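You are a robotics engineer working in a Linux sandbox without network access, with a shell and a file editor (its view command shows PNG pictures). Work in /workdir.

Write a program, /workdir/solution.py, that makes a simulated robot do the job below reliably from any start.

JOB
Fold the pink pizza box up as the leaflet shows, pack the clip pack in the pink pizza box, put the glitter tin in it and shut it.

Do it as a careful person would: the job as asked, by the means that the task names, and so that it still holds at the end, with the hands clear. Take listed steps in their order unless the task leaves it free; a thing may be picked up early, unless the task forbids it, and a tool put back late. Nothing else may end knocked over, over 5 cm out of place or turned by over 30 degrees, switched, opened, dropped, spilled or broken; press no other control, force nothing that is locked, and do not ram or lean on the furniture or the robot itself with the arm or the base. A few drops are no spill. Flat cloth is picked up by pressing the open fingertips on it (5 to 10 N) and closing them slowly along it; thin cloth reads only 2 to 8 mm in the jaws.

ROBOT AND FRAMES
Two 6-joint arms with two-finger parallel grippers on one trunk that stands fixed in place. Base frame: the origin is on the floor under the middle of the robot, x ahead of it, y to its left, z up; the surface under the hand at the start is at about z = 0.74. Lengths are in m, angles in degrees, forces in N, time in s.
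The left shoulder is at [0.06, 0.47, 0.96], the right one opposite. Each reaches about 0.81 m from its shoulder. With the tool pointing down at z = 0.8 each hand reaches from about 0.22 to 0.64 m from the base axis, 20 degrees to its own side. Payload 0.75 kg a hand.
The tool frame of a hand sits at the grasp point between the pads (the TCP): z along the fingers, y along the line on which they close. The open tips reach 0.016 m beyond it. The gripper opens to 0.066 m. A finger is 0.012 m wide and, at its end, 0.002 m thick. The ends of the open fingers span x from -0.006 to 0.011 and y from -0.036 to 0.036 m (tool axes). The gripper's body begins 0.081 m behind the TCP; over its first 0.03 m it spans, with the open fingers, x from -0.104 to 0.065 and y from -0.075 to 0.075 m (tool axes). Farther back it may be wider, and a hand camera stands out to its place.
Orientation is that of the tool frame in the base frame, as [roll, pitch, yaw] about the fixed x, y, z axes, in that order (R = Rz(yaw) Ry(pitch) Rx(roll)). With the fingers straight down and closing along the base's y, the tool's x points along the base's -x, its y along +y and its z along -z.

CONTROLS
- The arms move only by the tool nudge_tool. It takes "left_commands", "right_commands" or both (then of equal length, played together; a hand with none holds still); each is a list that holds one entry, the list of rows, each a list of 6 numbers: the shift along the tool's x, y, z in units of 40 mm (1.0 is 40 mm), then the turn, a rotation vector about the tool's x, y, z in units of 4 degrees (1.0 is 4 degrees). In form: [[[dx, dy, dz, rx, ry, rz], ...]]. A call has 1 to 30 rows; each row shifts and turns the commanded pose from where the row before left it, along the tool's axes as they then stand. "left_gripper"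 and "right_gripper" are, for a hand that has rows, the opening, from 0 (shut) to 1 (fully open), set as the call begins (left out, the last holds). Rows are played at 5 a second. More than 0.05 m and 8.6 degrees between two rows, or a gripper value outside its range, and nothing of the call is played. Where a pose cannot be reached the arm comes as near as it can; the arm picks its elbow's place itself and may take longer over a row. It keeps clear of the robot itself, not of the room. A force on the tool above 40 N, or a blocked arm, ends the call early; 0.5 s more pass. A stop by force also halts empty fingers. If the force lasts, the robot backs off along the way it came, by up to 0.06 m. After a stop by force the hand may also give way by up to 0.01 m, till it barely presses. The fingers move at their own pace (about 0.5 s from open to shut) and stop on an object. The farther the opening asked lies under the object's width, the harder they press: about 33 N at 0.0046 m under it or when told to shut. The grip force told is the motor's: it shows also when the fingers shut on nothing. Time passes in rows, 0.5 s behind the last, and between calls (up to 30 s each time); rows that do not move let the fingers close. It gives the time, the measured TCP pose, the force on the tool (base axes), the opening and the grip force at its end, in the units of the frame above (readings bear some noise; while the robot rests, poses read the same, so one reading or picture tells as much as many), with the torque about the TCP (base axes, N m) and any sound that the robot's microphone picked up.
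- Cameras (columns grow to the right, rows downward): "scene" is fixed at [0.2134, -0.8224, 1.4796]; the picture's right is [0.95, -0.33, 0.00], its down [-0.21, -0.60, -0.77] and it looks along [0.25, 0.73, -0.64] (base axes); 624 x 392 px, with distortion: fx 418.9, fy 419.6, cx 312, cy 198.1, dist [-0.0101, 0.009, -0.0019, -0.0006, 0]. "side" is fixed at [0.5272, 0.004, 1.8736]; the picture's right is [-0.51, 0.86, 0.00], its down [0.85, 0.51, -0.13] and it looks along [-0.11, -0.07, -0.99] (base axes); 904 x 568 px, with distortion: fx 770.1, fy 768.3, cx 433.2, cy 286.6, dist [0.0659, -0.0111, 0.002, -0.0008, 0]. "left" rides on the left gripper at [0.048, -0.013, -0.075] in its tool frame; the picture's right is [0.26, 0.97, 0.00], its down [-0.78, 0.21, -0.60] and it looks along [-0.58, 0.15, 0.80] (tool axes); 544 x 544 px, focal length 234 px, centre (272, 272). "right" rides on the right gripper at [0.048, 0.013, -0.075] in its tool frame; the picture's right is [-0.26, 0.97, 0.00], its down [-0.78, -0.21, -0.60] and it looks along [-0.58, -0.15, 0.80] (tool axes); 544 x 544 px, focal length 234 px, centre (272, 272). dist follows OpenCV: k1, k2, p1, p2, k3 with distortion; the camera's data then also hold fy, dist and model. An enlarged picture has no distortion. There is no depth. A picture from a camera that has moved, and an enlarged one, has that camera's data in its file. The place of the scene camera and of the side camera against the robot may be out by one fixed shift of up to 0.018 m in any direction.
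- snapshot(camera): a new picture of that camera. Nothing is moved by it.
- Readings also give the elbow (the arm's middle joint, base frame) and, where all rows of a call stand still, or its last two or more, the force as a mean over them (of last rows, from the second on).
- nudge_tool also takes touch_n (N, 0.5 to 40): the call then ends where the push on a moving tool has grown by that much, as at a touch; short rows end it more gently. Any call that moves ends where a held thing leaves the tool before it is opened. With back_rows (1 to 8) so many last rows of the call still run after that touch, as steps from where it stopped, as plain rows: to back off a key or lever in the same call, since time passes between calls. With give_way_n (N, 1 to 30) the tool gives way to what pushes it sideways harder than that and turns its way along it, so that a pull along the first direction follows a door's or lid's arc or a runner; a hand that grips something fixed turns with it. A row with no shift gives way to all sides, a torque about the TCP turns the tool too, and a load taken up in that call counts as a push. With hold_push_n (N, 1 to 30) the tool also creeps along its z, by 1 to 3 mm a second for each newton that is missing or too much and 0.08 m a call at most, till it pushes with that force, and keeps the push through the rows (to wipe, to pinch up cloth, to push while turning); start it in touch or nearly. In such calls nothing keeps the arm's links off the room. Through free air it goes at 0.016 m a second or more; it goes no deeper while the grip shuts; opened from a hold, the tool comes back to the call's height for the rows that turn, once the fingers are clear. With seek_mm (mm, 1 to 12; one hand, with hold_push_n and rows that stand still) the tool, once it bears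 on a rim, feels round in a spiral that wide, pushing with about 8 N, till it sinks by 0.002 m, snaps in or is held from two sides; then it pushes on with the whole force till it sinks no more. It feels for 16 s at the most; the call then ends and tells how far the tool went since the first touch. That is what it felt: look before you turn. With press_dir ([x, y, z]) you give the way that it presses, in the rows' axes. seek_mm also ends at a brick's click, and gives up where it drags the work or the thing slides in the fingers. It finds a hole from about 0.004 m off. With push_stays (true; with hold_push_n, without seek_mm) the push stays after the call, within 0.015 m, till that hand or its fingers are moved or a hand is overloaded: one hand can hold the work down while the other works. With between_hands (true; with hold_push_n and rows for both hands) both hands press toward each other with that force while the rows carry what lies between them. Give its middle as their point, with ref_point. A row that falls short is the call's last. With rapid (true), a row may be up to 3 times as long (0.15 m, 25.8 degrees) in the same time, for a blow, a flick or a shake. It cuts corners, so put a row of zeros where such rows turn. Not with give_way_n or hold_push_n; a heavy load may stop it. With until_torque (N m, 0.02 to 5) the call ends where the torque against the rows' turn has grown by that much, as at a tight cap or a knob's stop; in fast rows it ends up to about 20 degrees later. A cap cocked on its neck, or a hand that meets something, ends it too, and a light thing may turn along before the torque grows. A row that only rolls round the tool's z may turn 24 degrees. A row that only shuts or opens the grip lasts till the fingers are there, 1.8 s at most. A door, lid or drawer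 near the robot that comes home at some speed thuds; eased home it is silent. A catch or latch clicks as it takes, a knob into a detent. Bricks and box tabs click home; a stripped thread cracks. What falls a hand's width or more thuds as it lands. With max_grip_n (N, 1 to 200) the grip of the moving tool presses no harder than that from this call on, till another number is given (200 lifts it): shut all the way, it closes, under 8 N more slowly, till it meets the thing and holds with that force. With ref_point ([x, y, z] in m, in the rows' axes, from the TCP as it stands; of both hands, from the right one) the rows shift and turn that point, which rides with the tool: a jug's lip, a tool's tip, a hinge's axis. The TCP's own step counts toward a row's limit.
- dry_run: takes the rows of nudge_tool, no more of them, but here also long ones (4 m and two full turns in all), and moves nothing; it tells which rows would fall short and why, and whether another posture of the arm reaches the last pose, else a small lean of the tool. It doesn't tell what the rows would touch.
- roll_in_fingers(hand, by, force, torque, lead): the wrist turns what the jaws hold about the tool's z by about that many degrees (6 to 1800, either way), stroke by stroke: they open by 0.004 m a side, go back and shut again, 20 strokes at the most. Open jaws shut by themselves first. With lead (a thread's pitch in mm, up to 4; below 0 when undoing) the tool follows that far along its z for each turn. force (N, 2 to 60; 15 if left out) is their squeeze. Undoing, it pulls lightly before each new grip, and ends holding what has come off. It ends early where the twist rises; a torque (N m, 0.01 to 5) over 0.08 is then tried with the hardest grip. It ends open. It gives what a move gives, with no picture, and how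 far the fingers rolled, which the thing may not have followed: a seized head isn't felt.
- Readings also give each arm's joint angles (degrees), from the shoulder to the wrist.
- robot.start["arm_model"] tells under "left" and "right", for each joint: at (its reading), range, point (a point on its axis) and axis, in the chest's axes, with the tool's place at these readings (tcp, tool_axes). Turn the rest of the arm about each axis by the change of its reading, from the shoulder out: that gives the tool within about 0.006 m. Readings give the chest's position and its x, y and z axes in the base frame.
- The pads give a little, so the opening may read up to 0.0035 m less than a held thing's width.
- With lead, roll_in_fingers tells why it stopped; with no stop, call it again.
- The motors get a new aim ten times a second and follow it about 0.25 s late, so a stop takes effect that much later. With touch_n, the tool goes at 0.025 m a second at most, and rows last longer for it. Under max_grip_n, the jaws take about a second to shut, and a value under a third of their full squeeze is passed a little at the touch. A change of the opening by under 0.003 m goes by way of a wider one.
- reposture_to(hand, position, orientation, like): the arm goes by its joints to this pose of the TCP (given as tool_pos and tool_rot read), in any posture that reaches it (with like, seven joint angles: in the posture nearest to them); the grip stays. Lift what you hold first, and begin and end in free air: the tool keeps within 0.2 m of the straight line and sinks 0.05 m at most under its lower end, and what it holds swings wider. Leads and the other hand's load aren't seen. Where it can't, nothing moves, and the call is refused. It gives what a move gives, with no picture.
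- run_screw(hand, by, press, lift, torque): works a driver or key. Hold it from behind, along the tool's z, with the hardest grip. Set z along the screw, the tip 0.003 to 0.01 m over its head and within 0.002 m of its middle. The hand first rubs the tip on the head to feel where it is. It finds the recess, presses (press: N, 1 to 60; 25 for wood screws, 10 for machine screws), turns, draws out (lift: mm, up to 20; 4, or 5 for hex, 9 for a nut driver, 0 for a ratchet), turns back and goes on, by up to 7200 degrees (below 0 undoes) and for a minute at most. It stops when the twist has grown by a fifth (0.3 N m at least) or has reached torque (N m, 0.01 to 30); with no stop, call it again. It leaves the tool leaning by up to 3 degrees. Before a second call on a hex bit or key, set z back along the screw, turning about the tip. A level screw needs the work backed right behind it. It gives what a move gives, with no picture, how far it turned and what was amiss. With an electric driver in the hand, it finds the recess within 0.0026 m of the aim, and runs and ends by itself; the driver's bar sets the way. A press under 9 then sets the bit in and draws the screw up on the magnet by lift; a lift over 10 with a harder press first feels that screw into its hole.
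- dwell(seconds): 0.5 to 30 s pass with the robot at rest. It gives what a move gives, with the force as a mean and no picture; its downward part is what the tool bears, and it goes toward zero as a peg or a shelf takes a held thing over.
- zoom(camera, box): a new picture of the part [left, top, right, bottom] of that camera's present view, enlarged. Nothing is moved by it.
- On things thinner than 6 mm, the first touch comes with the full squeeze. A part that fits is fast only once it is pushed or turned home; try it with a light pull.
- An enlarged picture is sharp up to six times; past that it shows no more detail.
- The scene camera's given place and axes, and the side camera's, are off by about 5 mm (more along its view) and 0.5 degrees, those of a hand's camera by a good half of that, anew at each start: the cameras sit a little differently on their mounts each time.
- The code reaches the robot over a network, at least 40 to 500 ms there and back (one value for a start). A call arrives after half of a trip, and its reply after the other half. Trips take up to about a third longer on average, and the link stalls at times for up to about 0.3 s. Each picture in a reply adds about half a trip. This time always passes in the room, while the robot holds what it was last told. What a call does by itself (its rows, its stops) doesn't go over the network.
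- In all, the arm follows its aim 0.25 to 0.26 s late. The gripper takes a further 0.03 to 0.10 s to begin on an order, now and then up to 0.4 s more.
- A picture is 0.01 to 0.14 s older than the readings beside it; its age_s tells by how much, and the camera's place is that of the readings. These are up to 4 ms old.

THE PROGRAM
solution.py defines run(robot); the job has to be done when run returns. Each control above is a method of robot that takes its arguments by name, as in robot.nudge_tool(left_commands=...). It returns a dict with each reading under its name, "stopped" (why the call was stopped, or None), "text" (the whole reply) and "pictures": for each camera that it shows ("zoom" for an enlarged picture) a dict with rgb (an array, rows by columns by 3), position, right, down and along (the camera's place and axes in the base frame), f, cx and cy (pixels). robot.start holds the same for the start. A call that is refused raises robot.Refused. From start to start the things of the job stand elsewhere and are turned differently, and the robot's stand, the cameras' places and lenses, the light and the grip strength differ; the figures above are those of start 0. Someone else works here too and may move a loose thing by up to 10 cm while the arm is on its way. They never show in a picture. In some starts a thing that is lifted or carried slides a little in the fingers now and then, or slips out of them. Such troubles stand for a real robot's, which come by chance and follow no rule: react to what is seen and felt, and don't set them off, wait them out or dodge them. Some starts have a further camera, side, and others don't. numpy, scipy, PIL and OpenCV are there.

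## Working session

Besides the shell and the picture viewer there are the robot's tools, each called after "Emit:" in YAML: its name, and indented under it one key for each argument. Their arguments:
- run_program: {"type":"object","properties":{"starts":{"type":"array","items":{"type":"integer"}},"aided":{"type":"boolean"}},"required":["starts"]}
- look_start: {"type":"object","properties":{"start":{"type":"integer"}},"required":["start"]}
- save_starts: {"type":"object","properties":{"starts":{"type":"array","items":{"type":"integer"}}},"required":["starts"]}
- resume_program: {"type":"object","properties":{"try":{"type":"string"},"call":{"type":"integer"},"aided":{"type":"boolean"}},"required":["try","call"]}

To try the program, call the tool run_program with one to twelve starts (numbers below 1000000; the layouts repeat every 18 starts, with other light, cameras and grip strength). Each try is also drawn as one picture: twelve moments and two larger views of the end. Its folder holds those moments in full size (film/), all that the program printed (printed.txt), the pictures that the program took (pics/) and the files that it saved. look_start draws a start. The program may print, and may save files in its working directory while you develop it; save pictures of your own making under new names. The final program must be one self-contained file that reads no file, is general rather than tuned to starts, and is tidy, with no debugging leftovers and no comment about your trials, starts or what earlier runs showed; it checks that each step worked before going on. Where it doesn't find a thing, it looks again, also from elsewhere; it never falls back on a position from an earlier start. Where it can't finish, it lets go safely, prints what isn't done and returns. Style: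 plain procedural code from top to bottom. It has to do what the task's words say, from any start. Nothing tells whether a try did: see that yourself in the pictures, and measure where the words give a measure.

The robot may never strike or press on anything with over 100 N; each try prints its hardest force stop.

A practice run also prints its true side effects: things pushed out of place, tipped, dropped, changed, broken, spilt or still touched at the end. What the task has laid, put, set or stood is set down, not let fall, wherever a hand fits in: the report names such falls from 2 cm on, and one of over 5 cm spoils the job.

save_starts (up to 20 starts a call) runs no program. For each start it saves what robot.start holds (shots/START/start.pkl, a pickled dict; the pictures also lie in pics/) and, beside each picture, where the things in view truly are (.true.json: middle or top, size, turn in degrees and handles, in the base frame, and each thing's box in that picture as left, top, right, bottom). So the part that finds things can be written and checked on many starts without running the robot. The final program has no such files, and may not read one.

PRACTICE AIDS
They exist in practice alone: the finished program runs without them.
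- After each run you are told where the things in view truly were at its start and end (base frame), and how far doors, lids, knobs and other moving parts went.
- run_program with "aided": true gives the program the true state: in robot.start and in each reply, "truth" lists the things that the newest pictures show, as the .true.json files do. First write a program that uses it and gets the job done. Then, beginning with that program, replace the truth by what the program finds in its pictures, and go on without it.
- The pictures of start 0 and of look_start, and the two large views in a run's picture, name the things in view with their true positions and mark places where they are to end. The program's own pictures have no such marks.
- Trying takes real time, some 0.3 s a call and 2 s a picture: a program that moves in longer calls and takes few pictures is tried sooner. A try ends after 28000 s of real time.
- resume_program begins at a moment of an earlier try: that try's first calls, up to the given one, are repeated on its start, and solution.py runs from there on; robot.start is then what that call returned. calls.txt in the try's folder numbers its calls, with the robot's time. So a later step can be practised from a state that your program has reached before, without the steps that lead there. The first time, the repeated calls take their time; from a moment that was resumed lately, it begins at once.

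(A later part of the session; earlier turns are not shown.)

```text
truly, parts that move: pink pizza box left side turns from 90 (shut) to 0 (open) degrees: 0 at the start, 0 to 147.5 on the way, 89.5 at the end; pink pizza box front wall turns from 90 (shut) to 0 (open) degrees: -0 at the start, -0.1 to 90.6 on the way, 89.5 at the end; pink pizza box left front ear turns from 90 (shut) to 0 (open) degrees: -0 at the start, -24.2 to 164.7 on the way, 89.6 at the end; pink pizza box back wall turns from 90 (shut) to 0 (open) degrees: -0 at the start, -3 to 90.6 on the way, 90.2 at the end; pink pizza box wall top turns from 90 (shut) to 0 (open) degrees: -0 at the start, -0.6 to 97.4 on the way, 82.8 at the end; pink pizza box left back ear turns from 90 (shut) to 0 (open) degrees: 0 at the start, -24.7 to 170.9 on the way, 91.9 at the end; pink pizza box right side turns from 90 (shut) to 0 (open) degrees: 0 at the start, 0 to 161.1 on the way, 89.8 at the end; pink pizza box inner wall turns from 90 (shut) to 0 (open) degrees: 0 at the start, 0 to 109.6 on the way, 96.3 at the end
The box is folded, packed and shut.

start 241: the program ran to its end; ended at 795 s after 554 calls; force stops 2, the hardest at 40 N; side effects: none; picture: runs/048_start241/film.png
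truly, at the start (base frame, m): pink pizza box middle [0.302, -0.176, 0.741], turned -171.0 degrees; clip pack middle [0.33, 0.13, 0.754], turned -154.0 degrees; pink pizza box inside top [0.302, -0.178, 0.743], turned -171.0 degrees; glitter tin middle [0.283, 0.245, 0.754], turned -168.0 degrees; pink pizza box left back ear middle [0.446, -0.286, 0.741], turned to 0.0 degrees (shut 90.0, open 0.0); pink pizza box left lid wing middle [0.456, -0.416, 0.741], turned to 0.0 degrees (shut 90.0, open 0.0); pink pizza box back wall middle [0.322, -0.306, 0.741], turned to -0.0 degrees (shut 90.0, open 0.0); pink pizza box left side middle [0.426, -0.157, 0.741], turned to 0.0 degrees (shut 90.0, open 0.0); box leaflet middle [0.686, -0.292, 0.873], turned -95.0 degrees; pink pizza box lid middle [0.341, -0.431, 0.741], turned to 0.0 degrees (shut 90.0, open 0.0); pink pizza box inner wall middle [0.273, 0.008, 0.741], turned to 0.0 degrees (shut 90.0, open 0.0); pink pizza box wall top middle [0.277, -0.019, 0.741], turned to -0.0 degrees (shut 90.0, open 0.0); goods tray middle [0.309, 0.181, 0.745], turned -158.0 degrees; pink pizza box front wall middle [0.282, -0.046, 0.741], turned to -0.0 degrees (shut 90.0, open 0.0); pink pizza box right back ear middle [0.197, -0.325, 0.741], turned to 0.0 degrees (shut 90.0, open 0.0); pink pizza box lid flap middle [0.359, -0.551, 0.741], turned to 0.0 degrees (shut 90.0, open 0.0)
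truly, at the end (base frame, m): pink pizza box middle [0.389, -0.097, 0.741], turned -179.0 degrees; clip pack middle [0.347, -0.091, 0.753], turned 0.0 degrees; pink pizza box inside top [0.389, -0.099, 0.743], turned -179.0 degrees; glitter tin middle [0.433, -0.064, 0.753], turned -92.0 degrees; goods tray middle [0.309, 0.181, 0.745], turned -158.0 degrees; pink pizza box wall top middle [0.388, 0.006, 0.791], turned to 81.4 degrees (shut 90.0, open 0.0); pink pizza box right front ear middle [0.315, 0.005, 0.766], turned to 89.6 degrees (shut 90.0, open 0.0); pink pizza box front wall middle [0.388, 0.009, 0.766], turned to 89.5 degrees (shut 90.0, open 0.0); pink pizza box inner wall middle [0.388, 0.002, 0.767], turned to 97.6 degrees (shut 90.0, open 0.0); pink pizza box right back ear middle [0.317, -0.201, 0.766], turned to 91.6 degrees (shut 90.0, open 0.0); pink pizza box lid flap middle [0.388, -0.001, 0.764], turned to 87.9 degrees (shut 90.0, open 0.0); pink pizza box back wall middle [0.391, -0.204, 0.766], turned to 89.6 degrees (shut 90.0, open 0.0); pink pizza box left front ear middle [0.46, 0.007, 0.766], turned to 89.6 degrees (shut 90.0, open 0.0); pink pizza box left back ear middle [0.465, -0.199, 0.766], turned to 91.6 degrees (shut 90.0, open 0.0); pink pizza box lid middle [0.389, -0.103, 0.787], turned to 92.3 degrees (shut 90.0, open 0.0); pink pizza box right side middle [0.288, -0.099, 0.766], turned to 89.5 degrees (shut 90.0, open 0.0)
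truly, parts that move: pink pizza box left back ear turns from 90 (shut) to 0 (open) degrees: 0 at the start, -25.3 to 168.7 on the way, 91.6 at the end; pink pizza box left lid wing turns from 90 (shut) to 0 (open) degrees: 0 at the start, 0 to 165.6 on the way, 90.2 at the end; pink pizza box back wall turns from 90 (shut) to 0 (open) degrees: -0 at the start, -0.7 to 90.6 on the way, 89.6 at the end; pink pizza box left side turns from 90 (shut) to 0 (open) degrees: 0 at the start, 0 to 146.6 on the way, 89.5 at the end; pink pizza box lid turns from 90 (shut) to 0 (open) degrees: 0 at the start, -2.5 to 92.3 on the way, 92.3 at the end; pink pizza box inner wall turns from 90 (shut) to 0 (open) degrees: 0 at the start, 0 to 109.1 on the way, 97.6 at the end; pink pizza box wall top turns from 90 (shut) to 0 (open) degrees: -0 at the start, -0.4 to 98 on the way, 81.4 at the end; pink pizza box front wall turns from 90 (shut) to 0 (open) degrees: -0 at the start, -0.5 to 90.6 on the way, 89.5 at the end
Setback at the side walls: staged.
The box is folded, packed and shut.

start 240: the program ran to its end; ended at 959 s after 718 calls; force stops 6, the hardest at 44 N; side effects: none; picture: runs/048_start240/film.png
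truly, at the start (base frame, m): pink pizza box middle [0.311, -0.076, 0.741], turned -157.0 degrees; clip pack middle [0.344, 0.34, 0.754], turned 58.0 degrees; pink pizza box inside top [0.311, -0.077, 0.743], turned -157.0 degrees; glitter tin middle [0.445, 0.266, 0.754], turned 44.0 degrees; pink pizza box left side middle [0.427, -0.026, 0.741], turned to 0.0 degrees (shut 90.0, open 0.0); pink pizza box front wall middle [0.259, 0.045, 0.741], turned to -0.0 degrees (shut 90.0, open 0.0); pink pizza box left front ear middle [0.374, 0.096, 0.741], turned to -0.0 degrees (shut 90.0, open 0.0); pink pizza box wall top middle [0.248, 0.071, 0.741], turned to -0.0 degrees (shut 90.0, open 0.0); pink pizza box inner wall middle [0.237, 0.096, 0.741], turned to 0.0 degrees (shut 90.0, open 0.0); pink pizza box back wall middle [0.363, -0.196, 0.741], turned to -0.0 degrees (shut 90.0, open 0.0); goods tray middle [0.388, 0.308, 0.745], turned 54.0 degrees; pink pizza box left back ear middle [0.478, -0.146, 0.741], turned to 0.0 degrees (shut 90.0, open 0.0); pink pizza box right side middle [0.195, -0.125, 0.741], turned to 0.0 degrees (shut 90.0, open 0.0); pink pizza box right back ear middle [0.247, -0.245, 0.741], turned to 0.0 degrees (shut 90.0, open 0.0); box leaflet middle [0.649, -0.142, 0.873], turned -84.0 degrees; pink pizza box lid middle [0.412, -0.312, 0.741], turned to 0.0 degrees (shut 90.0, open 0.0)
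truly, at the end (base frame, m): pink pizza box middle [0.398, -0.094, 0.741], turned -178.0 degrees; clip pack middle [0.355, -0.09, 0.753], turned -179.0 degrees; glitter tin middle [0.435, -0.058, 0.753], turned 122.0 degrees; goods tray middle [0.388, 0.307, 0.745], turned 54.0 degrees; pink pizza box wall top middle [0.395, 0.01, 0.791], turned to 82.5 degrees (shut 90.0, open 0.0); pink pizza box front wall middle [0.395, 0.013, 0.766], turned to 89.5 degrees (shut 90.0, open 0.0); pink pizza box inner wall middle [0.395, 0.006, 0.767], turned to 96.6 degrees (shut 90.0, open 0.0); pink pizza box lid flap middle [0.395, 0.002, 0.764], turned to 88.7 degrees (shut 90.0, open 0.0); pink pizza box right back ear middle [0.327, -0.199, 0.766], turned to 89.7 degrees (shut 90.0, open 0.0); pink pizza box back wall middle [0.402, -0.2, 0.766], turned to 90.1 degrees (shut 90.0, open 0.0); pink pizza box left front ear middle [0.467, 0.012, 0.766], turned to 89.6 degrees (shut 90.0, open 0.0); pink pizza box left back ear middle [0.475, -0.195, 0.766], turned to 89.7 degrees (shut 90.0, open 0.0); pink pizza box lid middle [0.398, -0.099, 0.787], turned to 91.6 degrees (shut 90.0, open 0.0); pink pizza box right side middle [0.297, -0.097, 0.766], turned to 89.9 degrees (shut 90.0, open 0.0); pink pizza box right lid wing middle [0.302, -0.099, 0.768], turned to 90.8 degrees (shut 90.0, open 0.0); pink pizza box left lid wing middle [0.494, -0.093, 0.768], turned to 94.1 degrees (shut 90.0, open 0.0)
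truly, parts that move: pink pizza box left side turns from 90 (shut) to 0 (open) degrees: 0 at the start, 0 to 147 on the way, 90.5 at the end; pink pizza box front wall turns from 90 (shut) to 0 (open) degrees: -0 at the start, -0.4 to 90.6 on the way, 89.5 at the end; pink pizza box left front ear turns from 90 (shut) to 0 (open) degrees: -0 at the start, -23.7 to 166.1 on the way, 89.6 at the end; pink pizza box wall top turns from 90 (shut) to 0 (open) degrees: -0 at the start, -0.7 to 97.6 on the way, 82.5 at the end; pink pizza box inner wall turns from 90 (shut) to 0 (open) degrees: 0 at the start, 0 to 108.1 on the way, 96.6 at the end; pink pizza box back wall turns from 90 (shut) to 0 (open) degrees: -0 at the start, -3 to 90.6 on the way, 90.1 at the end; pink pizza box left back ear turns from 90 (shut) to 0 (open) degrees: 0 at the start, -24.1 to 172 on the way, 89.7 at the end; pink pizza box right side turns from 90 (shut) to 0 (open) degrees: 0 at the start, 0 to 160.1 on the way, 89.9 at the end
Setback at the lid's wings and flap: the far wing does not stay up.
The box is folded, packed and shut.

start 245: the program ran to its end; ended at 890 s after 592 calls; force stops 1, the hardest at 40 N; side effects: none; picture: runs/048_start245/film.png
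truly, at the start (base frame, m): pink pizza box middle [0.309, -0.148, 0.741], turned -179.0 degrees; clip pack middle [0.384, 0.26, 0.754], turned -49.0 degrees; pink pizza box inside top [0.309, -0.15, 0.743], turned -179.0 degrees; glitter tin middle [0.284, 0.185, 0.754], turned -63.0 degrees; goods tray middle [0.34, 0.227, 0.745], turned -53.0 degrees; pink pizza box inner wall middle [0.305, 0.038, 0.741], turned to 0.0 degrees (shut 90.0, open 0.0); pink pizza box wall top middle [0.305, 0.011, 0.741], turned to -0.0 degrees (shut 90.0, open 0.0); pink pizza box front wall middle [0.306, -0.017, 0.741], turned to -0.0 degrees (shut 90.0, open 0.0); pink pizza box left front ear middle [0.432, -0.013, 0.741], turned to -0.0 degrees (shut 90.0, open 0.0); pink pizza box left side middle [0.435, -0.145, 0.741], turned to 0.0 degrees (shut 90.0, open 0.0); pink pizza box back wall middle [0.311, -0.279, 0.741], turned to -0.0 degrees (shut 90.0, open 0.0); pink pizza box left back ear middle [0.437, -0.276, 0.741], turned to 0.0 degrees (shut 90.0, open 0.0); pink pizza box right front ear middle [0.18, -0.018, 0.741], turned to -0.0 degrees (shut 90.0, open 0.0); box leaflet middle [0.636, -0.301, 0.873], turned -95.0 degrees; pink pizza box right side middle [0.182, -0.151, 0.741], turned to 0.0 degrees (shut 90.0, open 0.0); pink pizza box right back ear middle [0.186, -0.281, 0.741], turned to 0.0 degrees (shut 90.0, open 0.0)
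truly, at the end (base frame, m): pink pizza box middle [0.402, -0.1, 0.741], turned -179.0 degrees; clip pack middle [0.363, -0.098, 0.753], turned -179.0 degrees; glitter tin middle [0.443, -0.069, 0.753], turned 13.0 degrees; goods tray middle [0.34, 0.227, 0.745], turned -53.0 degrees; pink pizza box wall top middle [0.401, 0.003, 0.791], turned to 82.0 degrees (shut 90.0, open 0.0); pink pizza box right front ear middle [0.329, 0.002, 0.766], turned to 89.6 degrees (shut 90.0, open 0.0); pink pizza box front wall middle [0.401, 0.007, 0.766], turned to 89.5 degrees (shut 90.0, open 0.0); pink pizza box right back ear middle [0.33, -0.205, 0.766], turned to 89.6 degrees (shut 90.0, open 0.0); pink pizza box inner wall middle [0.401, 0.0, 0.767], turned to 97.1 degrees (shut 90.0, open 0.0); pink pizza box lid flap middle [0.401, -0.004, 0.764], turned to 87.4 degrees (shut 90.0, open 0.0); pink pizza box back wall middle [0.404, -0.207, 0.766], turned to 89.2 degrees (shut 90.0, open 0.0); pink pizza box left front ear middle [0.473, 0.004, 0.766], turned to 89.6 degrees (shut 90.0, open 0.0); pink pizza box left back ear middle [0.478, -0.202, 0.766], turned to 89.6 degrees (shut 90.0, open 0.0); pink pizza box lid middle [0.402, -0.106, 0.787], turned to 92.7 degrees (shut 90.0, open 0.0); pink pizza box right side middle [0.301, -0.102, 0.766], turned to 91.0 degrees (shut 90.0, open 0.0); pink pizza box right lid wing middle [0.306, -0.105, 0.768], turned to 90.4 degrees (shut 90.0, open 0.0)
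truly, parts that move: pink pizza box inner wall turns from 90 (shut) to 0 (open) degrees: 0 at the start, 0 to 108.4 on the way, 97.1 at the end; pink pizza box wall top turns from 90 (shut) to 0 (open) degrees: -0 at the start, -0.5 to 98.3 on the way, 82 at the end; pink pizza box front wall turns from 90 (shut) to 0 (open) degrees: -0 at the start, -0.1 to 90.6 on the way, 89.5 at the end; pink pizza box left front ear turns from 90 (shut) to 0 (open) degrees: -0 at the start, -26.5 to 169.9 on the way, 89.6 at the end; pink pizza box left side turns from 90 (shut) to 0 (open) degrees: 0 at the start, 0 to 147.1 on the way, 90.5 at the end; pink pizza box back wall turns from 90 (shut) to 0 (open) degrees: -0 at the start, -0.1 to 90.6 on the way, 89.2 at the end; pink pizza box left back ear turns from 90 (shut) to 0 (open) degrees: 0 at the start, -26.8 to 167.5 on the way, 89.6 at the end; pink pizza box right front ear turns from 90 (shut) to 0 (open) degrees: -0 at the start, -40.4 to 171.3 on the way, 89.6 at the end
Setback at the side walls: staged.
Setback at the inner wall and its tabs: the left hand has no hold on the front.
The box is folded, packed and shut.

start 247: the program ran to its end; ended at 759 s after 583 calls; force stops 3, the hardest at 43 N; side effects: none; picture: runs/048_start247/film.png
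truly, at the start (base frame, m): pink pizza box middle [0.315, -0.177, 0.741], turned -169.0 degrees; clip pack middle [0.421, 0.137, 0.754], turned -143.0 degrees; pink pizza box inside top [0.315, -0.178, 0.743], turned -169.0 degrees; glitter tin middle [0.352, 0.241, 0.754], turned -157.0 degrees; pink pizza box left side middle [0.438, -0.152, 0.741], turned to 0.0 degrees (shut 90.0, open 0.0); pink pizza box left front ear middle [0.412, -0.022, 0.741], turned to -0.0 degrees (shut 90.0, open 0.0); pink pizza box front wall middle [0.289, -0.048, 0.741], turned to -0.0 degrees (shut 90.0, open 0.0); pink pizza box left back ear middle [0.464, -0.28, 0.741], turned to 0.0 degrees (shut 90.0, open 0.0); pink pizza box back wall middle [0.341, -0.305, 0.741], turned to -0.0 degrees (shut 90.0, open 0.0); pink pizza box wall top middle [0.284, -0.021, 0.741], turned to -0.0 degrees (shut 90.0, open 0.0); pink pizza box inner wall middle [0.278, 0.006, 0.741], turned to 0.0 degrees (shut 90.0, open 0.0); goods tray middle [0.391, 0.182, 0.745], turned -147.0 degrees; pink pizza box right side middle [0.191, -0.201, 0.741], turned to 0.0 degrees (shut 90.0, open 0.0); pink pizza box right front ear middle [0.165, -0.071, 0.741], turned to -0.0 degrees (shut 90.0, open 0.0); pink pizza box right back ear middle [0.217, -0.33, 0.741], turned to 0.0 degrees (shut 90.0, open 0.0); box leaflet middle [0.708, -0.182, 0.873], turned -87.0 degrees
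truly, at the end (base frame, m): pink pizza box middle [0.39, -0.087, 0.741], turned -180.0 degrees; clip pack middle [0.349, -0.086, 0.753], turned -180.0 degrees; pink pizza box inside top [0.39, -0.089, 0.743], turned -180.0 degrees; glitter tin middle [0.433, -0.055, 0.753], turned -85.0 degrees; goods tray middle [0.391, 0.182, 0.745], turned -147.0 degrees; pink pizza box wall top middle [0.389, 0.016, 0.791], turned to 82.1 degrees (shut 90.0, open 0.0); pink pizza box front wall middle [0.389, 0.02, 0.766], turned to 89.5 degrees (shut 90.0, open 0.0); pink pizza box inner wall middle [0.389, 0.012, 0.767], turned to 97.0 degrees (shut 90.0, open 0.0); pink pizza box lid flap middle [0.39, 0.009, 0.764], turned to 88.9 degrees (shut 90.0, open 0.0); pink pizza box right back ear middle [0.317, -0.191, 0.766], turned to 89.8 degrees (shut 90.0, open 0.0); pink pizza box back wall middle [0.391, -0.194, 0.766], turned to 90.3 degrees (shut 90.0, open 0.0); pink pizza box left front ear middle [0.461, 0.017, 0.766], turned to 89.6 degrees (shut 90.0, open 0.0); pink pizza box left back ear middle [0.465, -0.19, 0.766], turned to 89.8 degrees (shut 90.0, open 0.0); pink pizza box lid middle [0.39, -0.092, 0.787], turned to 91.5 degrees (shut 90.0, open 0.0); pink pizza box right side middle [0.289, -0.088, 0.766], turned to 89.6 degrees (shut 90.0, open 0.0); pink pizza box right lid wing middle [0.293, -0.09, 0.768], turned to 90.2 degrees (shut 90.0, open 0.0)
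truly, parts that move: pink pizza box left side turns from 90 (shut) to 0 (open) degrees: 0 at the start, 0 to 148.2 on the way, 90.6 at the end; pink pizza box left front ear turns from 90 (shut) to 0 (open) degrees: -0 at the start, -26 to 166.9 on the way, 89.6 at the end; pink pizza box front wall turns from 90 (shut) to 0 (open) degrees: -0 at the start, -0.6 to 90.6 on the way, 89.5 at the end; pink pizza box left back ear turns from 90 (shut) to 0 (open) degrees: 0 at the start, -26.2 to 168.7 on the way, 89.8 at the end; pink pizza box back wall turns from 90 (shut) to 0 (open) degrees: -0 at the start, -0.1 to 90.6 on the way, 90.3 at the end; pink pizza box wall top turns from 90 (shut) to 0 (open) degrees: -0 at the start, -0.5 to 98.2 on the way, 82.1 at the end; pink pizza box inner wall turns from 90 (shut) to 0 (open) degrees: 0 at the start, 0 to 107 on the way, 97 at the end; pink pizza box right side turns from 90 (shut) to 0 (open) degrees: 0 at the start, 0 to 156.5 on the way, 89.6 at the end
The box is folded, packed and shut.

start 260: the program ran to its end; ended at 813 s after 561 calls; force stops 1, the hardest at 42 N; side effects: none; picture: runs/048_start260/film.png
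truly, at the start (base frame, m): pink pizza box middle [0.28, -0.071, 0.741], turned -169.0 degrees; clip pack middle [0.404, 0.322, 0.754], turned -70.0 degrees; pink pizza box inside top [0.281, -0.073, 0.743], turned -169.0 degrees; glitter tin middle [0.284, 0.287, 0.754], turned -84.0 degrees; pink pizza box left side middle [0.404, -0.047, 0.741], turned to 0.0 degrees (shut 90.0, open 0.0); goods tray middle [0.351, 0.306, 0.745], turned -74.0 degrees; pink pizza box left front ear middle [0.379, 0.083, 0.741], turned to -0.0 degrees (shut 90.0, open 0.0); pink pizza box front wall middle [0.255, 0.058, 0.741], turned to -0.0 degrees (shut 90.0, open 0.0); pink pizza box left back ear middle [0.429, -0.175, 0.741], turned to 0.0 degrees (shut 90.0, open 0.0); pink pizza box back wall middle [0.305, -0.2, 0.741], turned to -0.0 degrees (shut 90.0, open 0.0); pink pizza box wall top middle [0.25, 0.085, 0.741], turned to -0.0 degrees (shut 90.0, open 0.0); pink pizza box inner wall middle [0.245, 0.112, 0.741], turned to 0.0 degrees (shut 90.0, open 0.0); box leaflet middle [0.638, -0.065, 0.873], turned -80.0 degrees; pink pizza box right back ear middle [0.182, -0.223, 0.741], turned to 0.0 degrees (shut 90.0, open 0.0); pink pizza box left lid wing middle [0.444, -0.305, 0.741], turned to 0.0 degrees (shut 90.0, open 0.0); pink pizza box lid middle [0.329, -0.323, 0.741], turned to 0.0 degrees (shut 90.0, open 0.0)
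truly, at the end (base frame, m): pink pizza box middle [0.4, -0.089, 0.741], turned -177.0 degrees; clip pack middle [0.36, -0.091, 0.753], turned -177.0 degrees; pink pizza box inside top [0.4, -0.091, 0.743], turned -177.0 degrees; glitter tin middle [0.441, -0.05, 0.753], turned -5.0 degrees; goods tray middle [0.351, 0.306, 0.745], turned -74.0 degrees; pink pizza box wall top middle [0.395, 0.014, 0.791], turned to 83.6 degrees (shut 90.0, open 0.0); pink pizza box front wall middle [0.395, 0.017, 0.766], turned to 89.5 degrees (shut 90.0, open 0.0); pink pizza box inner wall middle [0.395, 0.01, 0.767], turned to 95.5 degrees (shut 90.0, open 0.0); pink pizza box lid flap middle [0.395, 0.007, 0.764], turned to 88.7 degrees (shut 90.0, open 0.0); pink pizza box back wall middle [0.406, -0.196, 0.766], turned to 90.1 degrees (shut 90.0, open 0.0); pink pizza box left front ear middle [0.467, 0.018, 0.766], turned to 89.6 degrees (shut 90.0, open 0.0); pink pizza box left back ear middle [0.48, -0.189, 0.766], turned to 89.7 degrees (shut 90.0, open 0.0); pink pizza box lid middle [0.4, -0.094, 0.788], turned to 91.6 degrees (shut 90.0, open 0.0); pink pizza box right side middle [0.299, -0.095, 0.766], turned to 89.8 degrees (shut 90.0, open 0.0); pink pizza box right lid wing middle [0.303, -0.097, 0.768], turned to 90.2 degrees (shut 90.0, open 0.0); pink pizza box left lid wing middle [0.497, -0.087, 0.768], turned to 90.5 degrees (shut 90.0, open 0.0)
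truly, parts that move: pink pizza box left side turns from 90 (shut) to 0 (open) degrees: 0 at the start, 0 to 148.9 on the way, 89.5 at the end; pink pizza box left front ear turns from 90 (shut) to 0 (open) degrees: -0 at the start, -27.8 to 170.6 on the way, 89.6 at the end; pink pizza box front wall turns from 90 (shut) to 0 (open) degrees: -0 at the start, -0.8 to 90.6 on the way, 89.5 at the end; pink pizza box left back ear turns from 90 (shut) to 0 (open) degrees: 0 at the start, -28 to 170.4 on the way, 89.7 at the end; pink pizza box back wall turns from 90 (shut) to 0 (open) degrees: -0 at the start, -3.1 to 90.6 on the way, 90.1 at the end; pink pizza box wall top turns from 90 (shut) to 0 (open) degrees: -0 at the start, -0.5 to 98.7 on the way, 83.6 at the end; pink pizza box inner wall turns from 90 (shut) to 0 (open) degrees: 0 at the start, 0 to 109.8 on the way, 95.5 at the end; pink pizza box right back ear turns from 90 (shut) to 0 (open) degrees: 0 at the start, -36.1 to 170.8 on the way, 89.7 at the end
Setback at the side walls: staged.
The box is folded, packed and shut.

start 250: the program ran to its end; ended at 751 s after 560 calls; force stops 2, the hardest at 44 N; side effects: none; picture: runs/048_start250/film.png
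truly, at the start (base frame, m): pink pizza box middle [0.259, -0.037, 0.741], turned 179.0 degrees; clip pack middle [0.476, 0.238, 0.754], turned -119.0 degrees; pink pizza box inside top [0.259, -0.039, 0.743], turned 179.0 degrees; glitter tin middle [0.371, 0.306, 0.754], turned -133.0 degrees; pink pizza box left side middle [0.385, -0.039, 0.741], turned to 0.0 degrees (shut 90.0, open 0.0); goods tray middle [0.43, 0.268, 0.745], turned -123.0 degrees; pink pizza box left back ear middle [0.383, -0.17, 0.741], turned to 0.0 degrees (shut 90.0, open 0.0); pink pizza box left front ear middle [0.387, 0.093, 0.741], turned to -0.0 degrees (shut 90.0, open 0.0); pink pizza box back wall middle [0.257, -0.169, 0.741], turned to -0.0 degrees (shut 90.0, open 0.0); pink pizza box front wall middle [0.261, 0.094, 0.741], turned to -0.0 degrees (shut 90.0, open 0.0); pink pizza box inner wall middle [0.262, 0.149, 0.741], turned to 0.0 degrees (shut 90.0, open 0.0); pink pizza box wall top middle [0.262, 0.122, 0.741], turned to -0.0 degrees (shut 90.0, open 0.0); pink pizza box left lid wing middle [0.371, -0.3, 0.741], turned to 0.0 degrees (shut 90.0, open 0.0); pink pizza box lid middle [0.255, -0.295, 0.741], turned to 0.0 degrees (shut 90.0, open 0.0); box leaflet middle [0.695, -0.137, 0.873], turned -84.0 degrees
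truly, at the end (base frame, m): pink pizza box middle [0.401, -0.087, 0.741], turned -178.0 degrees; clip pack middle [0.36, -0.089, 0.753], turned 2.0 degrees; pink pizza box inside top [0.401, -0.089, 0.743], turned -178.0 degrees; glitter tin middle [0.442, -0.052, 0.753], turned -56.0 degrees; goods tray middle [0.43, 0.268, 0.745], turned -123.0 degrees; pink pizza box wall top middle [0.398, 0.016, 0.791], turned to 83.3 degrees (shut 90.0, open 0.0); pink pizza box right front ear middle [0.325, 0.013, 0.766], turned to 89.6 degrees (shut 90.0, open 0.0); pink pizza box front wall middle [0.397, 0.019, 0.766], turned to 89.5 degrees (shut 90.0, open 0.0); pink pizza box inner wall middle [0.398, 0.012, 0.767], turned to 95.8 degrees (shut 90.0, open 0.0); pink pizza box lid flap middle [0.398, 0.009, 0.764], turned to 88.8 degrees (shut 90.0, open 0.0); pink pizza box right back ear middle [0.331, -0.193, 0.766], turned to 90.5 degrees (shut 90.0, open 0.0); pink pizza box back wall middle [0.405, -0.194, 0.766], turned to 90.3 degrees (shut 90.0, open 0.0); pink pizza box left front ear middle [0.47, 0.019, 0.766], turned to 89.6 degrees (shut 90.0, open 0.0); pink pizza box left back ear middle [0.479, -0.188, 0.766], turned to 89.8 degrees (shut 90.0, open 0.0); pink pizza box lid middle [0.402, -0.092, 0.787], turned to 91.5 degrees (shut 90.0, open 0.0); pink pizza box right side middle [0.3, -0.091, 0.766], turned to 89.4 degrees (shut 90.0, open 0.0)
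truly, parts that move: pink pizza box left side turns from 90 (shut) to 0 (open) degrees: 0 at the start, 0 to 149.4 on the way, 90.3 at the end; pink pizza box left back ear turns from 90 (shut) to 0 (open) degrees: 0 at the start, -29.5 to 167.5 on the way, 89.8 at the end; pink pizza box left front ear turns from 90 (shut) to 0 (open) degrees: -0 at the start, -29 to 172 on the way, 89.6 at the end; pink pizza box back wall turns from 90 (shut) to 0 (open) degrees: -0 at the start, -3.1 to 90.6 on the way, 90.3 at the end; pink pizza box front wall turns from 90 (shut) to 0 (open) degrees: -0 at the start, -0.5 to 90.6 on the way, 89.5 at the end; pink pizza box inner wall turns from 90 (shut) to 0 (open) degrees: 0 at the start, 0 to 108.9 on the way, 95.8 at the end; pink pizza box wall top turns from 90 (shut) to 0 (open) degrees: -0 at the start, -0.6 to 97.9 on the way, 83.3 at the end; pink pizza box left lid wing turns from 90 (shut) to 0 (open) degrees: 0 at the start, 0 to 168.2 on the way, 91.1 at the end
Setback at the side walls: staged.
The box is folded, packed and shut.

start 252: the program ran to its end; ended at 959 s after 616 calls; force stops 3, the hardest at 50 N; side effects: none; picture: runs/048_start252/film.png
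truly, at the start (base frame, m): pink pizza box middle [0.438, -0.091, 0.741], turned -156.0 degrees; clip pack middle [0.485, 0.324, 0.754], turned -71.0 degrees; pink pizza box inside top [0.439, -0.092, 0.743], turned -156.0 degrees; glitter tin middle [0.364, 0.292, 0.754], turned -85.0 degrees; goods tray middle [0.431, 0.31, 0.745], turned -75.0 degrees; pink pizza box right front ear middle [0.269, -0.021, 0.741], turned to -0.0 degrees (shut 90.0, open 0.0); pink pizza box right side middle [0.323, -0.142, 0.741], turned to 0.0 degrees (shut 90.0, open 0.0); pink pizza box front wall middle [0.384, 0.029, 0.741], turned to -0.0 degrees (shut 90.0, open 0.0); pink pizza box wall top middle [0.373, 0.054, 0.741], turned to -0.0 degrees (shut 90.0, open 0.0); pink pizza box left front ear middle [0.499, 0.082, 0.741], turned to -0.0 degrees (shut 90.0, open 0.0); pink pizza box inner wall middle [0.362, 0.079, 0.741], turned to 0.0 degrees (shut 90.0, open 0.0); pink pizza box right back ear middle [0.376, -0.262, 0.741], turned to 0.0 degrees (shut 90.0, open 0.0); pink pizza box back wall middle [0.492, -0.211, 0.741], turned to -0.0 degrees (shut 90.0, open 0.0); pink pizza box left side middle [0.553, -0.039, 0.741], turned to 0.0 degrees (shut 90.0, open 0.0)
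truly, at the end (base frame, m): pink pizza box middle [0.393, -0.092, 0.741], turned -178.0 degrees; clip pack middle [0.349, -0.087, 0.753], turned -178.0 degrees; glitter tin middle [0.43, -0.053, 0.753], turned -8.0 degrees; goods tray middle [0.431, 0.31, 0.745], turned -75.0 degrees; pink pizza box wall top middle [0.389, 0.012, 0.791], turned to 84.1 degrees (shut 90.0, open 0.0); pink pizza box right front ear middle [0.316, 0.009, 0.766], turned to 89.6 degrees (shut 90.0, open 0.0); pink pizza box front wall middle [0.388, 0.015, 0.766], turned to 89.4 degrees (shut 90.0, open 0.0); pink pizza box inner wall middle [0.389, 0.008, 0.767], turned to 95.0 degrees (shut 90.0, open 0.0); pink pizza box lid flap middle [0.389, 0.004, 0.765], turned to 88.5 degrees (shut 90.0, open 0.0); pink pizza box right back ear middle [0.323, -0.198, 0.766], turned to 89.6 degrees (shut 90.0, open 0.0); pink pizza box back wall middle [0.397, -0.198, 0.766], turned to 89.9 degrees (shut 90.0, open 0.0); pink pizza box left front ear middle [0.461, 0.014, 0.766], turned to 89.6 degrees (shut 90.0, open 0.0); pink pizza box left back ear middle [0.471, -0.192, 0.766], turned to 89.6 degrees (shut 90.0, open 0.0); pink pizza box lid middle [0.393, -0.097, 0.788], turned to 91.7 degrees (shut 90.0, open 0.0); pink pizza box right side middle [0.291, -0.096, 0.766], turned to 89.8 degrees (shut 90.0, open 0.0); pink pizza box right lid wing middle [0.297, -0.098, 0.768], turned to 92.3 degrees (shut 90.0, open 0.0)
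truly, parts that move: pink pizza box right front ear turns from 90 (shut) to 0 (open) degrees: -0 at the start, -78.3 to 172 on the way, 89.6 at the end; pink pizza box right side turns from 90 (shut) to 0 (open) degrees: 0 at the start, 0 to 161.2 on the way, 89.8 at the end; pink pizza box front wall turns from 90 (shut) to 0 (open) degrees: -0 at the start, -1.3 to 90.6 on the way, 89.4 at the end; pink pizza box wall top turns from 90 (shut) to 0 (open) degrees: -0 at the start, -0.4 to 98.1 on the way, 84.1 at the end; pink pizza box left front ear turns from 90 (shut) to 0 (open) degrees: -0 at the start, -58.3 to 172 on the way, 89.6 at the end; pink pizza box inner wall turns from 90 (shut) to 0 (open) degrees: 0 at the start, 0 to 109.2 on the way, 95 at the end; pink pizza box right back ear turns from 90 (shut) to 0 (open) degrees: 0 at the start, -78.3 to 170.2 on the way, 89.6 at the end; pink pizza box back wall turns from 90 (shut) to 0 (open) degrees: -0 at the start, -3.2 to 90.6 on the way, 89.9 at the end
Setback at the front ears: the left hand met something on its way.
The box is folded, packed and shut.
```

```bash
cd /workdir && cat b.sh && wc -l src/*.py && ls runs | tail -30 && ls keep
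```

```text
#!/bin/bash
# ./b.sh : development build (with logging); FINAL=1 : clean build
cd /workdir; cat src/arm.py src/box.py src/see.py src/moves.py src/job.py > solution.py
python3 -c "import re;s=open('solution.py').read();open('solution.py','w').write(re.sub(r'\n{4,}','\n\n\n',s))"
[ -n "$FINAL" ] && exit
cat src/dbg.py $EXTRA >> solution.py
if [ -n "$RES" ]; then echo "RESUME='$(base64 -w0 $RES)'" >> solution.py; python3 -c "import pickle;print('resume at call',pickle.load(open('$RES','rb'))[1])"; else echo "RESUME=None" >> solution.py; fi
  294 src/arm.py
   73 src/box.py
   79 src/dbg.py
  214 src/job.py
  632 src/moves.py
  315 src/see.py
 1607 total
046_start316
046_start317
046_start318
046_start319
046_start320
046_start321
046_start322
046_start323
047_start232
047_start233
047_start234
047_start235
047_start236
047_start237
047_start238
047_start239
047_start240
047_start241
047_start242
047_start243
048_start232
048_start235
048_start240
048_start241
048_start242
048_start245
048_start247
048_start250
048_start252
048_start260
043
047
final1
final2
```

```bash
cd /workdir && cat src/job.py
```

```text
# The steps of the job. Each one looks first, leaves out what is done, and checks its work, so it can be run again.

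# Place of the fingertips (x, y of the left hand, y of the right one, height), tilt and roll, for the views of the flat blank.
FLAT_VIEWS = [(0.36, 0.115, -0.205, 0.14, 25, 140), (0.41, 0.115, -0.205, 0.17, 15, 70), (0.42, 0.1, -0.22, 0.2, -8, 20),
              (0.36, 0.1, -0.28, 0.2, 0, 0), (0.34, 0.06, -0.34, 0.14, 20, -60), (0.34, 0.02, -0.36, 0.18, 0, -130)]
# Poses of the box at which the arms have room for each part of the work.
SIDE_PLACES = {'near': (0.405, -0.19, -0.07), 'far': (0.335, -0.2, 0)}
FAR_PLACE_BY_NEAR_WALL = (0.36, -0.19, 0)
ROLL_PLACE = (0.34, -0.105, 0)
LID_PLACES = {'near': (0.41, -0.1, -0.03), 'far': (0.365, -0.1, 0)}
PACKING_PLACE = (0.39, -0.095, 0)


def require(condition, trouble):
    if not condition:
        raise Setback(trouble)


def astray(place, distance):
    return np.abs((BOX['pose'] - place) * [1, 1, 0.2]).max() > distance


def find_blank(attempt):
    for hand in HANDS:
        point = np.array([0.33, SIDE[hand] * 0.2, TABLE + 0.24])
        fly(hand, (point, leaning(hand, point, 0)))
    shots = []
    for x, left, right, height, tilt, roll in FLAT_VIEWS:
        for hand, y in (('right', right), ('left', left)):
            point = np.array([x - 0.015 * attempt, y - 0.02 * attempt, TABLE + height])
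            fly(hand, (point, leaning(hand, point, tilt, roll)))
        shots += [take_picture(hand) for hand in HANDS]
    BOX['pose'] = np.array([0.38, -0.1, 0])
    BOX['pose'] = search(shots)
    calibrate(shots)
    require(calibrate(shots) >= 3, 'the flat blank is not seen clearly')


def side_walls(attempt):
    def tow(wall, side):
        rest = BOX['angles'][wall]
        release('left')
        hold_wall('right', wall, 0, FAR_PLACE_BY_NEAR_WALL if (wall, side) == ('near', 'far') else SIDE_PLACES[side])
        release('right')
        BOX['angles'][wall] = rest

    if attempt:
        look('right', 0, -30, *(swing(side, 0, 96) for side in SIGNS if BOX['angles'][side] > 5))
    park('right')
    for side in ('near', 'far') if BOX['pose'][0] > 0.42 else ('far', 'near'):
        standing = max(SIGNS, key=BOX['angles'].get)
        if BOX['angles'][side] > 84.5:
            continue
        if BOX['angles'][standing] > HALF_UP[standing]:
            tow(standing, side)
        pin('left', 185, 35)
        if not crease('right', side, -60, 84.5, 173):
            tow(side, side)
            pin('left', 185, 35)
            require(crease('right', side, -60, 84.5, 173), 'the %s wall is out of reach' % side)
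    release('left')
    look('right', 0, -30, swing('near', 54, 96), swing('far', 54, 96))
    require(min(BOX['angles'][side] for side in SIGNS) > 82, 'a side wall leans outward')


def front_ears(attempt):
    for side in ('near', 'far'):
        ear = side + ' front ear'
        look('left', 0, 110, swing(ear, -60, 108))
        if BOX['angles'][ear] < 72:
            if side == 'near' and BOX['pose'][0] < 0.385:
                hold_wall('right', 'far', 0, SIDE_PLACES[side])
                release('right')
                look('left', 0, 110)
            hold_wall('right', side, 12, SIDE_PLACES[side])
            look('left', 0, 110, swing(ear, -60, 108))
            fold_ear('left', side, 'front', 162 + 4 * attempt)
            look('left', 0, 110, swing(ear, -60, 108))
            require(BOX['angles'][ear] > 72, 'the %s does not stay in' % ear)


def front_wall(attempt):
    look('left', 0, 110, FRONT_GUESSES)
    if BOX['angles']['front'] < 22:
        hold_wall('right', 'far', 12, SIDE_PLACES['far'])
        look('left', 0, 110)
        raise_front('left')
        look('left', 0, 110, FRONT_GUESSES)
        require(BOX['angles']['front'] > 22, 'the front wall does not stay up')


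def inner_wall(attempt):
    if attempt:
        look('left', 0, 80, FRONT_GUESSES)
    if BOX['angles']['front'] > 80 and BOX['angles']['top'] + BOX['angles']['inner'] > 160:
        hold_wall('left', 'front', 8, ROLL_PLACE)
    else:
        WORLD['clicked'] = False
        if astray(ROLL_PLACE, 0.015):
            hold_wall('right', 'far', 12, ROLL_PLACE)
        release('right')
        pin('right', -45, 45)
        look('left', 0, 110, FRONT_GUESSES)
        roll_front('left')
    if not WORLD['clicked']:
        press_tabs('right')
    release('left')
    park('right')
    look('left', 0, 60, FRONT_GUESSES)
    require(BOX['angles']['front'] > 80 and WORLD['clicked'], 'the tabs have not clicked home')


def back_ears(attempt):
    if attempt:
        look('left', 0, 60)
    for side in ('far', 'near'):
        ear = side + ' back ear'
        hold_wall('left', 'front', 8, LID_PLACES[side], *LID_PLACES.values())
        look('right', 0, -150, swing(ear, -60, 108))
        if BOX['angles'][ear] < 76:
            fold_ear('right', side, 'back', 165 + 3 * attempt)
            look('right', 0, -150, swing(ear, -60, 108))
            require(BOX['angles'][ear] > 76, 'the %s does not stay in' % ear)


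def back_wall(attempt):
    if attempt:
        look('right', 0, -200, OPEN_LID_GUESSES)
        look('left', 0, 60)
    if BOX['angles']['back'] < 12:
        hold_wall('left', 'front', 8, PACKING_PLACE)
        look('right', 0, -200)
        raise_back('right')
        look('right', 0, -200, OPEN_LID_GUESSES)
        require(BOX['angles']['back'] > 12, 'the back wall has not taken its crease')


def wings_and_flap(attempt):
    if attempt:
        look('right', 0, -200, OPEN_LID_GUESSES)
        look('left', 0, 60)
    # A wing only passes inside its side wall if it leans in about as far as that wall does.
    goals = {side: np.clip(BOX['angles'][side] - 0.5, 88, 91) for side in SIGNS}
    for name, side, spot, goal, bend in (('near wing', 'near', -230, goals['near'], 156),
                                         ('far wing', 'far', -230, goals['far'], 156), ('flap', 'far', 0, 63, 122)):
        if BOX['angles'][name] < goal:
            hold_wall('left', 'front', 8, LID_PLACES[side], *LID_PLACES.values())
            if BOX['angles']['back'] > 5:
                lay_lid_down('right')
            require(crease('right', name, spot - 20 * attempt, goal, bend), 'the %s is out of reach' % name)
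    for side, sign in SIGNS.items():
        look('right', 60 * sign, -230, swing(side + ' wing', 60, 108))
        require(BOX['angles'][side + ' wing'] > goals[side] - 3, 'the %s wing has been pushed back' % side)
    back_wall(0)
    hold_wall('left', 'front', 0, PACKING_PLACE)
    release('left')


def clip_pack(attempt):
    look('left', 0, 60)
    WORLD['pack'] = stow('left', 'clip pack', lambda heading: (heading, heading + 180), [(42, 5, -90), (-42, 5, -90)])


def glitter_tin(attempt):
    look('left', 0, 60)
    stow('left', 'glitter tin', lambda _: range(-135, 91, 45), [(-42 * np.sign(WORLD['pack'][0]), 35, -60)])


def lid(attempt):
    look('left', 0, 30, *([LID_GUESSES] if attempt else []))
    if BOX['angles']['back'] + BOX['angles']['lid'] < 110 and astray(PACKING_PLACE, 0.025):
        hold_wall('left', 'front', 0, PACKING_PLACE)
        release('left')
        look('left', 0, 30)
    backstop('left')
    shut_lid('right')
    release('left')
    park('right')
    look('left', 0, 0, LID_GUESSES)
    require(BOX['angles']['back'] + BOX['angles']['lid'] > 175, 'the lid does not stay shut')


STEPS = [(find_blank, 'finding the blank'), (side_walls, 'the side walls'), (front_ears, 'the front ears'),
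         (front_wall, 'the front wall'), (inner_wall, 'the inner wall and its tabs'), (back_ears, 'the back ears'),
         (back_wall, 'the back wall'), (wings_and_flap, "the lid's wings and flap"), (clip_pack, 'packing the clip pack'),
         (glitter_tin, 'putting in the glitter tin'), (lid, 'shutting the lid')]


def clear_hands():
    for hand in HANDS:
        try:
            release(hand)
            park(hand)
        except Setback as trouble:
            print('Could not clear the %s hand: %s.' % (hand, trouble))


def run(robot):
    set_up(robot)
    for number, (step, what) in enumerate(STEPS):
        for attempt in range(4):
            try:
                step(attempt)
                break
            except Setback as trouble:
                print('Setback at %s: %s.' % (what, trouble))
                clear_hands()
        else:
            print('Not done: %s.' % '; '.join(left for _, left in STEPS[number:]))
            return
    clear_hands()
    print('The box is folded, packed and shut.')
```

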